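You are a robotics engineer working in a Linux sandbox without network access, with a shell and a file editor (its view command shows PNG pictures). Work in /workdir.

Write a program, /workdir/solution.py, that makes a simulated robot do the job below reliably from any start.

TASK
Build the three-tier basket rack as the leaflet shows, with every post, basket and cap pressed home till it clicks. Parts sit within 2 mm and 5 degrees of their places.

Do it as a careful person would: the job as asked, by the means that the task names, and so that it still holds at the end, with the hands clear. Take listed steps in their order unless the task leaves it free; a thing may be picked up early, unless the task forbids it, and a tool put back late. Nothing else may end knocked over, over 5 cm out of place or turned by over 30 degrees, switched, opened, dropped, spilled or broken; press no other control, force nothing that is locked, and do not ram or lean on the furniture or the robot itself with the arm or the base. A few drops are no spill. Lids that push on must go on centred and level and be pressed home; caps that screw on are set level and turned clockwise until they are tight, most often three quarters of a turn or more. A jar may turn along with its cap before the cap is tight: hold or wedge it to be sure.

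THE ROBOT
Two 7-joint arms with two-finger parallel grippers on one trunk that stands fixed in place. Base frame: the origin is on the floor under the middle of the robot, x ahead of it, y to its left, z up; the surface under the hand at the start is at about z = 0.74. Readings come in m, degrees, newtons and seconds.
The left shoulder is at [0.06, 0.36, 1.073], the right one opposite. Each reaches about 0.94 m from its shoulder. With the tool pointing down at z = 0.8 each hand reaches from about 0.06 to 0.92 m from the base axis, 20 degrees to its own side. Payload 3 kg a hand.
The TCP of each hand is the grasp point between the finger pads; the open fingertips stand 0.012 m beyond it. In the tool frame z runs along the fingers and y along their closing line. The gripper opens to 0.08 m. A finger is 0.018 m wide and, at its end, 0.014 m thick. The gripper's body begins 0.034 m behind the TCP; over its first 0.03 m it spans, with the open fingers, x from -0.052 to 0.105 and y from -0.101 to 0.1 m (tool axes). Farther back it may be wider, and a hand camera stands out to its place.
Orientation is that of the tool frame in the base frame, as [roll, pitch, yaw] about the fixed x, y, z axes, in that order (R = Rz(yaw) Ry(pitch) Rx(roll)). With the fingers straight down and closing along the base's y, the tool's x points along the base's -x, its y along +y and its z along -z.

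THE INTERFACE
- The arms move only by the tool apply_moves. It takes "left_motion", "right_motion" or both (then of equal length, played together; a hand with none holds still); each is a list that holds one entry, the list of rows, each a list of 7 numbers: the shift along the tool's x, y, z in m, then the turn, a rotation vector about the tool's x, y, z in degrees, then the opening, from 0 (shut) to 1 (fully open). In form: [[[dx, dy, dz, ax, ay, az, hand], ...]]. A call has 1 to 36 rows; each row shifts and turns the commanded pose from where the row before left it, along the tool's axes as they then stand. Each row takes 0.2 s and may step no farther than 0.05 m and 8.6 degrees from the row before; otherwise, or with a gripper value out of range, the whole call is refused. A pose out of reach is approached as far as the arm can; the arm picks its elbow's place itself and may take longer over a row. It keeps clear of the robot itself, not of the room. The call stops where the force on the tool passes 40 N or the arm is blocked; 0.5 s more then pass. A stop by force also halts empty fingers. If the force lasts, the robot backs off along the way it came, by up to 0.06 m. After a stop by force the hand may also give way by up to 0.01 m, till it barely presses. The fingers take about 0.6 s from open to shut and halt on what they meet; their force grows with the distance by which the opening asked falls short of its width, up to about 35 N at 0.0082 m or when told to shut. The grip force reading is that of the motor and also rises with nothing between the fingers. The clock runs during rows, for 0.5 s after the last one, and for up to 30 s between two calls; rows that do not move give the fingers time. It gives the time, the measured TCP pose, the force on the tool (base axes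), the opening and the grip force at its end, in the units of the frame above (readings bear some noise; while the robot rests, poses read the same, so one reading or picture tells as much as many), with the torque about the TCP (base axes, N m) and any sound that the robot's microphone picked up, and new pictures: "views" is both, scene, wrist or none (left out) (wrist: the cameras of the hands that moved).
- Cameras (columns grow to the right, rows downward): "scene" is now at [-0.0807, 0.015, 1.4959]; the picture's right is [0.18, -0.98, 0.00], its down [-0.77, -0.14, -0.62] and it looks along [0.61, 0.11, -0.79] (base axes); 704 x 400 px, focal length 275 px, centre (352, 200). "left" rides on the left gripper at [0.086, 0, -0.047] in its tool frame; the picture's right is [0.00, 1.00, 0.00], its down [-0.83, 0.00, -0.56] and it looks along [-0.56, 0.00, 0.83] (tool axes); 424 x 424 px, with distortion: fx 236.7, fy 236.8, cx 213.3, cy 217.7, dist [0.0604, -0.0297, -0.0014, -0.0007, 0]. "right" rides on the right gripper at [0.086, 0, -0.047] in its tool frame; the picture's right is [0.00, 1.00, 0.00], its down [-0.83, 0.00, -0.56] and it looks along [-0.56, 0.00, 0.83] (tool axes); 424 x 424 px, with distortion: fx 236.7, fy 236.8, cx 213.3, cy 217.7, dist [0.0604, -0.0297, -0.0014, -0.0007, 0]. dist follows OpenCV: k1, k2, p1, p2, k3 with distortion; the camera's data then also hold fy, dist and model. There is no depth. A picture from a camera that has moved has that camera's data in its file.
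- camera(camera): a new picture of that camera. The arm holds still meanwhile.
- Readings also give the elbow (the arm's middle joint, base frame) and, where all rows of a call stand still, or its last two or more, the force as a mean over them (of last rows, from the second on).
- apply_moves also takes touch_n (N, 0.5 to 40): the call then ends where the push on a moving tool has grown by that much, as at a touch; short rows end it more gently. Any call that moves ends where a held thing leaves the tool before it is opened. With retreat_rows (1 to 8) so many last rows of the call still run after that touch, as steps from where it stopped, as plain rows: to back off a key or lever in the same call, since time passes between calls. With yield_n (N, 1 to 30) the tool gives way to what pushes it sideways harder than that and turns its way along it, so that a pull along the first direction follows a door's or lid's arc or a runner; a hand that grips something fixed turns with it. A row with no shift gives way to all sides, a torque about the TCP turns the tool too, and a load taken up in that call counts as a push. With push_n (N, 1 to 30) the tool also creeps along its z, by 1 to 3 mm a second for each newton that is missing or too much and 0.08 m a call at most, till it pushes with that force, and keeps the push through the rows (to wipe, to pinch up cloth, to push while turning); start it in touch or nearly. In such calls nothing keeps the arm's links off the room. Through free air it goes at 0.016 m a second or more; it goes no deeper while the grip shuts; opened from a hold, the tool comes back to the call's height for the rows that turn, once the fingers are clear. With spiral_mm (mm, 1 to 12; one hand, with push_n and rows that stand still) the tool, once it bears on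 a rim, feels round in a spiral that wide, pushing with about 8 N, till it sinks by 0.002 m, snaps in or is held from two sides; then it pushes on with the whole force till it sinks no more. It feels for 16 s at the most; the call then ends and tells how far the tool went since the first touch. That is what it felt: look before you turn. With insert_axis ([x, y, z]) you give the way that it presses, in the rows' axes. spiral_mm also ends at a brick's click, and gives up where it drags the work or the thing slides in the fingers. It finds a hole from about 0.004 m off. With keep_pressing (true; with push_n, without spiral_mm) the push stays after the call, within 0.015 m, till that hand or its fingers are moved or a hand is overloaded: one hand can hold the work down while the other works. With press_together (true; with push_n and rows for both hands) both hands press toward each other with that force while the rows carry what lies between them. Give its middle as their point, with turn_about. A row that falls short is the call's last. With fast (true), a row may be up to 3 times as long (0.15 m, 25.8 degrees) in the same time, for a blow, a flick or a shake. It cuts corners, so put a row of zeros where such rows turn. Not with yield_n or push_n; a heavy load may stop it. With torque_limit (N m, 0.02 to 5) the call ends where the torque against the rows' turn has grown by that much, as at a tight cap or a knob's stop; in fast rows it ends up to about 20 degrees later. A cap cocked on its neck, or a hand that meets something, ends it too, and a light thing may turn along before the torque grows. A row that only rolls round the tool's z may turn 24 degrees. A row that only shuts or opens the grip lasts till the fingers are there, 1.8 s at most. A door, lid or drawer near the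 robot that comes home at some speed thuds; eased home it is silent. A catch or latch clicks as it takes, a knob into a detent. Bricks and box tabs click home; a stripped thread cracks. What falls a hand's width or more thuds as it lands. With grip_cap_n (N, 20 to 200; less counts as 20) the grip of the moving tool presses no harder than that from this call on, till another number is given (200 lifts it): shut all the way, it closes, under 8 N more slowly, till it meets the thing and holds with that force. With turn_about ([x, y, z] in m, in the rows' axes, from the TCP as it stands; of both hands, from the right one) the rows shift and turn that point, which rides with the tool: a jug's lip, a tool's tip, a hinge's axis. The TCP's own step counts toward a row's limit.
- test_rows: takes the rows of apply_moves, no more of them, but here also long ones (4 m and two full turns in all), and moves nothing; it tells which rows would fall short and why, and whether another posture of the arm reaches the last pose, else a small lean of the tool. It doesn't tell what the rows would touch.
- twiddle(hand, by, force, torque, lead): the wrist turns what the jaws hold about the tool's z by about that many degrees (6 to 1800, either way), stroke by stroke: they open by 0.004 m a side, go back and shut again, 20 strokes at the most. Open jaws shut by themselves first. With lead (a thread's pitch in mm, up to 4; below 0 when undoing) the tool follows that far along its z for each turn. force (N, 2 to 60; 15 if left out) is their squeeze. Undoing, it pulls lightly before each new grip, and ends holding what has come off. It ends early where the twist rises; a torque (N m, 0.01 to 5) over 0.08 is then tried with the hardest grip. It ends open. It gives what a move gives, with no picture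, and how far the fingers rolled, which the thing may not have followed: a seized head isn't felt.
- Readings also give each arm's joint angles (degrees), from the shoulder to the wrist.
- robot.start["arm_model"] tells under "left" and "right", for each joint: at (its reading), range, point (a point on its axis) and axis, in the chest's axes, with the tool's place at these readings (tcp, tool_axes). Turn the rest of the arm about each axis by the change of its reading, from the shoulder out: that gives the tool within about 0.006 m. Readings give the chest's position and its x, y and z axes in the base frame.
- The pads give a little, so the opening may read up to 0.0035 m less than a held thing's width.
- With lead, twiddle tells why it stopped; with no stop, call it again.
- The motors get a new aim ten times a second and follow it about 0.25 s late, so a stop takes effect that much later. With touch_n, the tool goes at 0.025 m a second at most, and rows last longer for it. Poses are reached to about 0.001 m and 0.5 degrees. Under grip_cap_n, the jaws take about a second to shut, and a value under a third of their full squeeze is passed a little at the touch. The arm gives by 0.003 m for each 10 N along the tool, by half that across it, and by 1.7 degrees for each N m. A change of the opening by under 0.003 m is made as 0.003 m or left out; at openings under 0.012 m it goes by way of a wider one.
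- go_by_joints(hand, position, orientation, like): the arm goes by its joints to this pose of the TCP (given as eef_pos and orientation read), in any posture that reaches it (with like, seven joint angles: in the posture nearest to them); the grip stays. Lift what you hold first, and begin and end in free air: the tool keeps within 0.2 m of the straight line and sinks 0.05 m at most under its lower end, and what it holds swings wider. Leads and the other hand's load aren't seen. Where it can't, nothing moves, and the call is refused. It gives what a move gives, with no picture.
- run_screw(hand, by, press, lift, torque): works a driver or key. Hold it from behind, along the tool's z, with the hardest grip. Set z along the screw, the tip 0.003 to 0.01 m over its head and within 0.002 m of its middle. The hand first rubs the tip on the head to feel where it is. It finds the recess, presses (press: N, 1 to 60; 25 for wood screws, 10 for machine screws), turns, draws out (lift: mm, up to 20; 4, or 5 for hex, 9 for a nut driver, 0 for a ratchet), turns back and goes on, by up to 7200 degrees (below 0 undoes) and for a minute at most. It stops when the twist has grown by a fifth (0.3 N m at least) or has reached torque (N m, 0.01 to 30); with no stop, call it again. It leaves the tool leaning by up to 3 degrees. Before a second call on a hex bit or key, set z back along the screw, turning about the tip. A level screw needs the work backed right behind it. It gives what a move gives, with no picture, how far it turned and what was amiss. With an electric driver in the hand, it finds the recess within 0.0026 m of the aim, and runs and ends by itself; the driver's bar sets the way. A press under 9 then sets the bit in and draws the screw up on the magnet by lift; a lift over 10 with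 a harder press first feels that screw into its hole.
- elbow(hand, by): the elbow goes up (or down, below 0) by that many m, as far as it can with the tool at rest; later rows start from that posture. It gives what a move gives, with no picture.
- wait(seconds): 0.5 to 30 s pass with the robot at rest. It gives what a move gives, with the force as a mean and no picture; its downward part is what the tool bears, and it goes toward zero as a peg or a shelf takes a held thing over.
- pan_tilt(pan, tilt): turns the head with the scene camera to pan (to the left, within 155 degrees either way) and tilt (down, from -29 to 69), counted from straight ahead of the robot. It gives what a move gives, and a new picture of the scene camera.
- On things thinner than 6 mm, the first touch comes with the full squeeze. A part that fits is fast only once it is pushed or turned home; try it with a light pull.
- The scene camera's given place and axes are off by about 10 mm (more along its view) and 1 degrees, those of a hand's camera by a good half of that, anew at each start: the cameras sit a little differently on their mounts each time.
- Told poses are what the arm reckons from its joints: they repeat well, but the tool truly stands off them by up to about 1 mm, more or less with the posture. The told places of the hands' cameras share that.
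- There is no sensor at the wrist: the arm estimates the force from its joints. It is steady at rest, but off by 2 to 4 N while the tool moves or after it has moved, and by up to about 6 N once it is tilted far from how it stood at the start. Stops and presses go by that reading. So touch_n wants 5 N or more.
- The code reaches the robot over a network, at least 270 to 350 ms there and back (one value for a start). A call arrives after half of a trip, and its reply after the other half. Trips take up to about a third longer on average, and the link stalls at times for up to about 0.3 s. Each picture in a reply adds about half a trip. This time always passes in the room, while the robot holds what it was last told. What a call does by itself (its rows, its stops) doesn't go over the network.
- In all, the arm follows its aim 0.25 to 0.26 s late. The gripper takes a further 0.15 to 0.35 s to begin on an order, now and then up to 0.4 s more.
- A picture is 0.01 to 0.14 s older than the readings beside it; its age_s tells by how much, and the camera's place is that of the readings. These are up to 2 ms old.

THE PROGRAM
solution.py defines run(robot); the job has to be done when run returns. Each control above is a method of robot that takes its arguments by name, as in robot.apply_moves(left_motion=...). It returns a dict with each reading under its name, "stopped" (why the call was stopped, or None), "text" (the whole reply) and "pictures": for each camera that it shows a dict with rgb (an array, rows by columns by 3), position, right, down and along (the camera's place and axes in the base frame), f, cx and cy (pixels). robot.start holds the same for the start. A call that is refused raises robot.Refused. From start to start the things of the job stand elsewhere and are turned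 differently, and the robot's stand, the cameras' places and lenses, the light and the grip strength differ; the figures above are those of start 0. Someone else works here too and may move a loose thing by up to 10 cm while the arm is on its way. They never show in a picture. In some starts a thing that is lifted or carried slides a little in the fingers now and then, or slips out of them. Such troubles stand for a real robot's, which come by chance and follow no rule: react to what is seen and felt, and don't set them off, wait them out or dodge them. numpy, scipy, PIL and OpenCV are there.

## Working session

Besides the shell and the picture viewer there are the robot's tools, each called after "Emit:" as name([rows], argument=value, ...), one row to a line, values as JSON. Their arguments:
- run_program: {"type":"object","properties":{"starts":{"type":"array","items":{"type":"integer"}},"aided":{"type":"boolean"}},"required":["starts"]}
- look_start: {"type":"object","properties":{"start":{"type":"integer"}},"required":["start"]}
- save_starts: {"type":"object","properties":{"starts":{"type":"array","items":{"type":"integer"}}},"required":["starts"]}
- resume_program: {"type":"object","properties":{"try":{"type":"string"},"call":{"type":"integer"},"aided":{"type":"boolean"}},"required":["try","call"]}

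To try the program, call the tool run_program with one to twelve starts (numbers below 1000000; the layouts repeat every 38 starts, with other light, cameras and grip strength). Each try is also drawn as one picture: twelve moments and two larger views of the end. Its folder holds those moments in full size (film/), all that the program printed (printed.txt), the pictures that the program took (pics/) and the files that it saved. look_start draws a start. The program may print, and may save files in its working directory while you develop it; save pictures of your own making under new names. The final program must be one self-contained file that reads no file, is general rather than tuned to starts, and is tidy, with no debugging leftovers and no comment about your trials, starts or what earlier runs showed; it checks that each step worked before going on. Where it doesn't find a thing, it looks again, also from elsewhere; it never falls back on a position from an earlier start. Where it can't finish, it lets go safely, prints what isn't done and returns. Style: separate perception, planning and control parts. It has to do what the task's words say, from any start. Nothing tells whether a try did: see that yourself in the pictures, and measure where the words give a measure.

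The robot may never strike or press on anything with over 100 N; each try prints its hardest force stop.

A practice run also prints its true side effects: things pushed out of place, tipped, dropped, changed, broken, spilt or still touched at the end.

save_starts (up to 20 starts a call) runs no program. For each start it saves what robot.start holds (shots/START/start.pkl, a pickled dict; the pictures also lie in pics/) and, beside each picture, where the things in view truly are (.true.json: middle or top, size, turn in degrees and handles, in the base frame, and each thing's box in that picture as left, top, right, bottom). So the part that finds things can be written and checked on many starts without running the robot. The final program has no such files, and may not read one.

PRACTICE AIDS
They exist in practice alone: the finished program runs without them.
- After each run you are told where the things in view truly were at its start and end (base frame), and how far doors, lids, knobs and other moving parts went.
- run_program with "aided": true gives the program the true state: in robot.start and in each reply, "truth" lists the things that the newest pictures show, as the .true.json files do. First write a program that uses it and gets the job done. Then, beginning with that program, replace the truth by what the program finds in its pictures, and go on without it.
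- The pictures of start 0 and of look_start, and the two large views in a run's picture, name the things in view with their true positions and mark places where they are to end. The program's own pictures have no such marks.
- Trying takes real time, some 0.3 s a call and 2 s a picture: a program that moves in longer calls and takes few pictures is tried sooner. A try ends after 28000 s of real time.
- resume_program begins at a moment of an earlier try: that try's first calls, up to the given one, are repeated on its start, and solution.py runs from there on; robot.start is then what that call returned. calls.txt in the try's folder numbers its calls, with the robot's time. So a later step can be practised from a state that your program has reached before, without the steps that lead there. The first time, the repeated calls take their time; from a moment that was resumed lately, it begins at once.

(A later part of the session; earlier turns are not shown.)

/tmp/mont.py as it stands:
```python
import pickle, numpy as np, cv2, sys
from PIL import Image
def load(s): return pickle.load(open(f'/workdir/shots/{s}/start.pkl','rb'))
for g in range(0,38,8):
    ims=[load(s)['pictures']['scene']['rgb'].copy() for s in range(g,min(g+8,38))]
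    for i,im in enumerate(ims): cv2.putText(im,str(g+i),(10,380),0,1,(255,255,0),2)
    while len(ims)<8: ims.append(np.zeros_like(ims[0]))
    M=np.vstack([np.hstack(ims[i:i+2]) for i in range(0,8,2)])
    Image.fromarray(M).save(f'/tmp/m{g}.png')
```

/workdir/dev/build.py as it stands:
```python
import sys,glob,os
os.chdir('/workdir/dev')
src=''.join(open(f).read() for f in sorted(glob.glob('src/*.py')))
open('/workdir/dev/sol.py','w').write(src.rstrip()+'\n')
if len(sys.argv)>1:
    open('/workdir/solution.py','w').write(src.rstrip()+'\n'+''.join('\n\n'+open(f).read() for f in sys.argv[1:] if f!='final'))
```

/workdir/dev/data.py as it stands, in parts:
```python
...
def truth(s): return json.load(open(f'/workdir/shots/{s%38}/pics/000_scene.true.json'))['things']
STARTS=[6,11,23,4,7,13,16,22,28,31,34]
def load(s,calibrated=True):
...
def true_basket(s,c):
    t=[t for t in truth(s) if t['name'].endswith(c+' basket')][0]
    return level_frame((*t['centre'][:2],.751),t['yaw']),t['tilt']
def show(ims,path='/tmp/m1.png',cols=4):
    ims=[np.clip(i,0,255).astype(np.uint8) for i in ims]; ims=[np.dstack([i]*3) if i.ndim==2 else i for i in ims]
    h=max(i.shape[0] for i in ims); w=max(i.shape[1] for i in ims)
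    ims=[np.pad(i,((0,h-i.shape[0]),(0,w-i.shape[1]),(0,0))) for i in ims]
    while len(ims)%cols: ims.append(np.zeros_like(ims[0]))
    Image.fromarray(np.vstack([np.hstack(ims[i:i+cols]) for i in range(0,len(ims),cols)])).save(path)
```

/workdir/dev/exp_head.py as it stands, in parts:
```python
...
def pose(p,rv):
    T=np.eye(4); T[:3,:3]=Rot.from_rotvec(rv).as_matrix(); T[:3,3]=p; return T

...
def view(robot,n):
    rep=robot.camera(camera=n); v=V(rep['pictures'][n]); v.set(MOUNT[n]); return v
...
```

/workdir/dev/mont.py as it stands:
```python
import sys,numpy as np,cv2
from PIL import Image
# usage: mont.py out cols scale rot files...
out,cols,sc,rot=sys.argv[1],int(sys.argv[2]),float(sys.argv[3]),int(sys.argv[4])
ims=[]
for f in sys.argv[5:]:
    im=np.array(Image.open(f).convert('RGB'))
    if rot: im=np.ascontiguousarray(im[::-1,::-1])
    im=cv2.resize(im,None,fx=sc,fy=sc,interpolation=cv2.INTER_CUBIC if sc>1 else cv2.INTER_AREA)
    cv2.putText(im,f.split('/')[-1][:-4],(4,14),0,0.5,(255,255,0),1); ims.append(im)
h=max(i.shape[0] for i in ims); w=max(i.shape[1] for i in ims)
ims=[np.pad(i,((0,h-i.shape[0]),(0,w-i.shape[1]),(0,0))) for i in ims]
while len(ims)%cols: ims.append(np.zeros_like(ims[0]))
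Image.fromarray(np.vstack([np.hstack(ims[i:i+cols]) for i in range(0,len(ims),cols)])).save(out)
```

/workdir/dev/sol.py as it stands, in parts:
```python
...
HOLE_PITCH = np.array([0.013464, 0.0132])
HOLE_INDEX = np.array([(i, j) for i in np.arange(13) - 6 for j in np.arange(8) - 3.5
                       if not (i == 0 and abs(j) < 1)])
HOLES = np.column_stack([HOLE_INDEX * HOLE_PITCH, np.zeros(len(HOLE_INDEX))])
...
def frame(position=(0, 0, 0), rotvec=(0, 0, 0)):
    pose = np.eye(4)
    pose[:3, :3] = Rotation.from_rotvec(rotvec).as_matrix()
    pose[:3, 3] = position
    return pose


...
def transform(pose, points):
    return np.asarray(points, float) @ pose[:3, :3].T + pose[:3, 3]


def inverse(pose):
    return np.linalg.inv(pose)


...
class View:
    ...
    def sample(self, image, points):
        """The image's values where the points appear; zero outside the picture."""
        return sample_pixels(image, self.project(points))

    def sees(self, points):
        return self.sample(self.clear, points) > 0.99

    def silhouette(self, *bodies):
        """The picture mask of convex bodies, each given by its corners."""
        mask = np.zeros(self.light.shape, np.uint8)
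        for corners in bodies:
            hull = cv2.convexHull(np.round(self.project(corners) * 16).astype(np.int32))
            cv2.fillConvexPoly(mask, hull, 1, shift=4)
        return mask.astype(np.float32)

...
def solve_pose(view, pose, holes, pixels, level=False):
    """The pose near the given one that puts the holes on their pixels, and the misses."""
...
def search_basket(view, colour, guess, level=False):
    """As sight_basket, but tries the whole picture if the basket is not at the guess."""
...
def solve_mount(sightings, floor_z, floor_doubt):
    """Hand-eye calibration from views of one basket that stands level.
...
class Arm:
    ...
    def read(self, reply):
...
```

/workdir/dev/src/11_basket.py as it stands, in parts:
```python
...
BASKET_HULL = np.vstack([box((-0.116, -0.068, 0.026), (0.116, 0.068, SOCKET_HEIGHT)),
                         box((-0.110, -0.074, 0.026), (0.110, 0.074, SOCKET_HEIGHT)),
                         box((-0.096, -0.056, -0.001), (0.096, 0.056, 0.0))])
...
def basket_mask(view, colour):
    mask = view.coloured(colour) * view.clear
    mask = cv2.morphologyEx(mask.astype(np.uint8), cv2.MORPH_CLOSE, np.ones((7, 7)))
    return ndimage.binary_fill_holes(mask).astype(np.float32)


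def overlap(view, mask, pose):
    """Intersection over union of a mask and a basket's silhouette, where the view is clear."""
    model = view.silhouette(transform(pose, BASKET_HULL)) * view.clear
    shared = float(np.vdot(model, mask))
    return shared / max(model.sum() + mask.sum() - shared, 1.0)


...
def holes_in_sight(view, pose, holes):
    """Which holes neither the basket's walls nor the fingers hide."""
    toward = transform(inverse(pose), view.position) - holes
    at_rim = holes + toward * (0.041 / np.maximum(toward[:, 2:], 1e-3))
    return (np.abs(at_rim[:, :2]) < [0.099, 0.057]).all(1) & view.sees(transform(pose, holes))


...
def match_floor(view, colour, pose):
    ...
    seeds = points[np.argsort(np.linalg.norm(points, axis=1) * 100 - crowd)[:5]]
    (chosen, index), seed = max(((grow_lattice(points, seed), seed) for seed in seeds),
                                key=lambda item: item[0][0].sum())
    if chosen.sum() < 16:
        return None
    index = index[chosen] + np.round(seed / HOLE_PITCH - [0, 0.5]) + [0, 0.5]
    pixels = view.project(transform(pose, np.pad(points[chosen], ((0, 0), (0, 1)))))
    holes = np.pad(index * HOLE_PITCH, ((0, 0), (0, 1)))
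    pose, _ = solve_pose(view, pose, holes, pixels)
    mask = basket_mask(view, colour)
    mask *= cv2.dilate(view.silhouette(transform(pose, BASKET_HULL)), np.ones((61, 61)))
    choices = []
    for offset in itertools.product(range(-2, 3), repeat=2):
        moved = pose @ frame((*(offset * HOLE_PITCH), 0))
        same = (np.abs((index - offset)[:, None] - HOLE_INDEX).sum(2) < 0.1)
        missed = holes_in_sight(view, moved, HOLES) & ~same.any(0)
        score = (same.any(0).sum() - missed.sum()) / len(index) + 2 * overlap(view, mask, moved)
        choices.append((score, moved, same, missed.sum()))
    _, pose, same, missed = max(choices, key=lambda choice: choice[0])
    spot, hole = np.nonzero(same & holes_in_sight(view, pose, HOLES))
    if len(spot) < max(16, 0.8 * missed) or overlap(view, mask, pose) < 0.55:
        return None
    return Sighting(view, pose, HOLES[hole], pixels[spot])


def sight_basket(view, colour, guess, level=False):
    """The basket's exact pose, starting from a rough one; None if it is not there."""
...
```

```bash
cd /workdir/dev; cat > /tmp/t.py <<'E'
from data import *
for s,n in((6,'left'),(23,'right')):
    arms,views=load(s,False)
    ss=[search_basket(v,'blue',true_basket(s,'blue')[0]) for v in views if v.tag=='calib' and v.arm.name==n]
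    for x in ss:
        p,m=solve_pose(x.view,x.pose,x.holes,x.pixels)
        print(x.view.file[-14:],(x.pose[:3,3]*1e3).round(1),Rotation.from_matrix(x.pose[:3,:3]).as_euler('xyz',degrees=True).round(2),np.median(m).round(2),len(m))
    m,P,e=solve_mount(ss,.75,.01); print(m,P[:3,3],e)
E
./py /tmp/t.py; python3 mont.py /tmp/m1.png 5 0.8 1 $(ls ../runs/017_start6/pics/*_left.png | sort | sed -n 5,9p) $(ls ../runs/017_start23/pics/*_right.png | sort | sed -n 5,9p)
```

```text
s/015_left.png [665.3 -53.3 746.7] [  -0.72    0.22 -161.63] 0.13 80
s/017_left.png [663.  -58.8 749. ] [  -0.34    0.06 -161.88] 0.17 102
s/020_left.png [676.1 -51.3 747.2] [  -0.08    0.68 -161.61] 0.15 102
s/022_left.png [677.2 -51.6 750.5] [  -0.26    0.16 -161.85] 0.14 102
s/025_left.png [690.6 -56.1 746.2] [   0.52   -0.2  -161.53] 0.24 83
[-0.0012  0.0061  0.0118  0.0079 -0.0182  0.0159] [ 0.6731 -0.0584  0.7383] 2.5524994539251664
/058_right.png [706.   72.9 746.1] [ -0.11   0.8  -13.12] 0.18 102
/060_right.png [702.8  73.8 746.1] [  0.25   0.39 -13.09] 0.15 102
/063_right.png [704.7  73.  746. ] [  0.09   0.59 -13.08] 0.14 102
/065_right.png [705.2  72.9 745.9] [  0.01   0.69 -13.03] 0.14 102
/068_right.png [717.2  77.1 746.6] [ -0.02  -0.33 -13.04] 0.21 76
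[0.0023 0.0031 0.0039 0.0005 0.0061 0.004 ] [0.7098 0.0759 0.7431] 1.042706026646635
```

```bash
cd /workdir/dev; python3 - <<'E'
s=open('src/11_basket.py').read()
old=s[s.index("    pose, _ = solve_pose(view, pose, holes, pixels)\n"):s.index("    spot, hole = np.nonzero")]
new='''    pose, misses = solve_pose(view, pose, holes, pixels)
    trust = 1 / (1 + (misses / (3 * np.median(misses))) ** 4)
    mask = basket_mask(view, colour)
    mask *= cv2.dilate(view.silhouette(transform(pose, BASKET_HULL)), np.ones((61, 61)))
    choices = []
    for offset in itertools.product(range(-2, 3), repeat=2):
        moved = pose @ frame((*(offset * HOLE_PITCH), 0))
        same = np.abs((index - offset)[:, None] - HOLE_INDEX).sum(2) < 0.1
        missed = (holes_in_sight(view, moved, HOLES) & ~same.any(0)).sum()
        in_solid_middle = (np.abs(index - offset) < 0.6).all(1)
        score = trust @ (same.any(1) - 4.0 * in_solid_middle) - missed + 200 * overlap(view, mask, moved)
        choices.append((score, moved, same, missed))
    _, pose, same, missed = max(choices, key=lambda choice: choice[0])
'''
s=s.replace(old,new)
open('src/11_basket.py','w').write(s)
E
cat > /tmp/tb.py <<'E'
from data import *
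rng=np.random.default_rng(0)
tot=dict(ok=0,none=0,bad=0)
for s in STARTS:
    arms,views=load(s)
    for v in views:
        for c in ('blue','pink','yellow'):
            T,tilt=true_basket(s,c)
            vis=holes_in_sight(v,T,HOLES).sum(); dist=np.linalg.norm(v.position-T[:3,3])
            if vis<25 or dist>.42: continue
            G=T@frame(rng.normal(0,.007,3)*[1,1,.3],rng.normal(0,.03,3))
            x=sight_basket(v,c,G)
            r='none' if x is None else 'ok' if np.linalg.norm((x.pose-T)[:2,3])<.007 else 'bad'
            tot[r]+=1
            if r=='bad' or (r=='none' and vis>60 and dist<.35): print(s,v.file[-14:],v.tag,c,vis,round(dist,2),r,x and (len(x.holes),(inverse(T)@x.pose)[:3,3].round(3)))
print(tot)
E
./py /tmp/t.py >/dev/null;  cat > /tmp/tc.py <<'E'
from data import *
for s in STARTS:
    arms,views=load(s,False); m={}
    for n in arms:
        ss=[search_basket(v,'blue',true_basket(s,'blue')[0]) for v in views if v.tag=='calib' and v.arm.name==n]
        m[n],P,e=solve_mount([x for x in ss if x],.75,.001); print(s,n,round(e,2),(P[:3,3]*1e3).round(1),end=' | ')
    print(); pickle.dump(m,open(f'/tmp/mount{s}.pkl','wb'))
E
./py /tmp/tc.py; ./py /tmp/tb.py
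```

```text
6 left 0.26 [671.5 -57.6 750.2] | 6 right 0.23 [671.4 -58.1 750.3] | 
11 left 0.24 [472.9  -6.  749.8] | 11 right 0.19 [471.3  -5.9 750. ] | 
23 left 0.23 [705.7  74.8 749.8] | 23 right 0.21 [705.1  76.4 749.8] | 
4 left 0.24 [459.8  -2.1 749.8] | 4 right 0.23 [457.8  -2.8 750. ] | 
7 left 0.26 [651.1  57.6 749.8] | 7 right 0.21 [650.2  57.8 750. ] | 
13 left 0.26 [619.   11.  750.3] | 13 right 0.23 [619.8  11.7 750.8] | 
16 left 0.24 [567.2  95.4 749.8] | 16 right 0.19 [568.   95.6 749.9] | 
22 left 0.23 [705.6  35.1 749.8] | 22 right 0.2 [706.4  35.  750.2] | 
28 left 0.21 [687.5  45.8 749.9] | 28 right 0.17 [687.4  46.6 750.1] | 
31 left 0.23 [611.7   4.1 750.1] | 31 right 0.28 [610.6   3.1 750.8] | 
34 left 0.26 [805.4  55.8 749.7] | 34 right 0.19 [806.3  56.4 750. ] | 
6 s/047_left.png post pink 34 0.34 bad (24, array([-0.007,  0.011,  0.007]))
4 /084_right.png cap blue 29 0.31 bad (18, array([-0.002,  0.012, -0.001]))
7 s/031_left.png divider pink 52 0.36 bad (31, array([-0.008,  0.008,  0.001]))
16 s/039_left.png cap pink 54 0.41 bad (43, array([-0.009,  0.   ,  0.001]))
28 s/048_left.png post pink 46 0.35 bad (18, array([-0.008, -0.012,  0.006]))
28 s/051_left.png post pink 51 0.34 bad (23, array([-0.001,  0.008, -0.008]))
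34 s/044_left.png cap blue 25 0.34 bad (16, array([-0.006,  0.004, -0.004]))
{'ok': 253, 'none': 15, 'bad': 7}
```

```bash
cd /workdir/dev
cat > /tmp/t.py <<'E'
from data import *
for s in STARTS:
    arms,views=load(s); tr=truth(s); line=f'{s:2d} '
    for n in ('left','right'):
        acc={}
        for v in views:
            if v.arm.name!=n or v.tag not in('survey','start'): continue
            for t in tr:
                k=t['name'].split()[-1]; c=np.array(t['centre'])
                if k=='basket': continue
                if k=='divider': c=c+[0,0,.015]
                if v.sees(c[None])[0] and np.linalg.norm(v.position-c)<.55: acc.setdefault(k,[]).append([v.sample(i,c[None])[0] for i in(v.warmth,v.rosiness,v.light)])
            w=v.warmth[v.clear>0]; acc.setdefault('wood',[]).append([np.median(v.warmth[100:250]),np.median(v.rosiness[100:250]),np.median(v.light[100:250])])
        line+=' | '.join(f"{k[:4]} {np.median(a,0)[0]:.2f} {np.median(a,0)[1]:.2f} {np.median(a,0)[2]:3.0f}" for k,a in sorted(acc.items()))+' || '
    print(line)
ims=[]
for s in (6,13,28,34):
    arms,views=load(s)
    for v in [v for v in views if v.tag=='survey'][1:5:3]:
        ims+=[v.rgb[::-1,::-1],((v.warmth*v.clear+.05)*700)[::-1,::-1]]
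show(ims)
E
./py /tmp/t.py
```

```text
 6 cap 0.01 -0.00 167 | divi 0.06 -0.00 118 | post 0.05 0.00  73 | wood 0.18 0.00  95 || cap 0.01 -0.00 167 | divi 0.09 -0.01 107 | post 0.05 -0.01  71 | wood 0.20 -0.00  92 || 
11 cap 0.00 -0.00 144 | divi 0.04 0.00 180 | post 0.06 -0.00  87 | wood 0.18 -0.00 121 || cap 0.03 -0.01 141 | divi 0.13 -0.00 113 | post 0.12 -0.01  66 | wood 0.23 -0.01 123 || 
23 cap -0.03 0.01 173 | divi 0.03 0.01 159 | post 0.01 0.01 100 | wood 0.06 0.01 118 || cap 0.00 0.02 192 | divi 0.08 0.01 133 | post 0.07 0.02  80 | wood 0.17 0.02 118 || 
 4 cap 0.02 -0.00 204 | divi 0.01 -0.01 244 | post 0.03 0.01 103 | wood 0.20 -0.00 132 || cap 0.01 0.00 212 | divi 0.04 0.00 191 | post 0.05 -0.00  97 | wood 0.22 0.00 128 || 
 7 cap -0.01 0.00 140 | divi 0.03 0.00 155 | post 0.02 0.01  95 | wood 0.14 0.01 114 || cap 0.02 0.00 151 | divi 0.08 0.00 148 | post 0.08 0.01  65 | wood 0.20 0.01  94 || 
13 cap 0.00 0.01 162 | divi 0.04 0.01 171 | post 0.04 0.02  83 | wood 0.18 0.02 115 || cap 0.02 0.01 140 | divi 0.09 0.02 114 | post 0.08 0.02  56 | wood 0.21 0.02 100 || 
16 cap -0.04 0.01 176 | divi -0.00 0.00 196 | post -0.02 0.02 117 | wood 0.14 0.00 124 || cap -0.02 0.01 157 | divi 0.01 0.01 198 | post -0.02 0.02 106 | wood 0.17 0.01 110 || 
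22 cap -0.05 0.01 196 | divi 0.00 0.01 193 | post 0.00 0.01  96 | wood 0.13 0.00 133 || cap -0.00 0.02 220 | divi 0.07 0.01 182 | post 0.07 0.01  84 | wood 0.19 0.02 127 || 
28 cap -0.01 0.01 194 | divi 0.03 0.01 166 | post 0.01 0.01 106 | wood 0.16 0.00 126 || cap 0.01 0.00 210 | divi 0.08 -0.00 138 | post 0.12 -0.00  65 | wood 0.21 0.00 114 || 
31 cap 0.00 0.03 121 | divi 0.04 0.02 141 | post 0.03 0.03  79 | wood 0.18 0.03 104 || cap 0.02 0.01 138 | divi 0.08 0.01 105 | post 0.08 0.01  56 | wood 0.21 0.02  92 || 
34 cap -0.00 0.01 131 | divi 0.03 0.00 146 | post 0.03 0.01  89 | wood 0.08 0.01 111 || cap 0.01 0.00 159 | divi 0.11 -0.00 114 | post 0.07 0.00  67 | wood 0.18 0.01  98 || 
```

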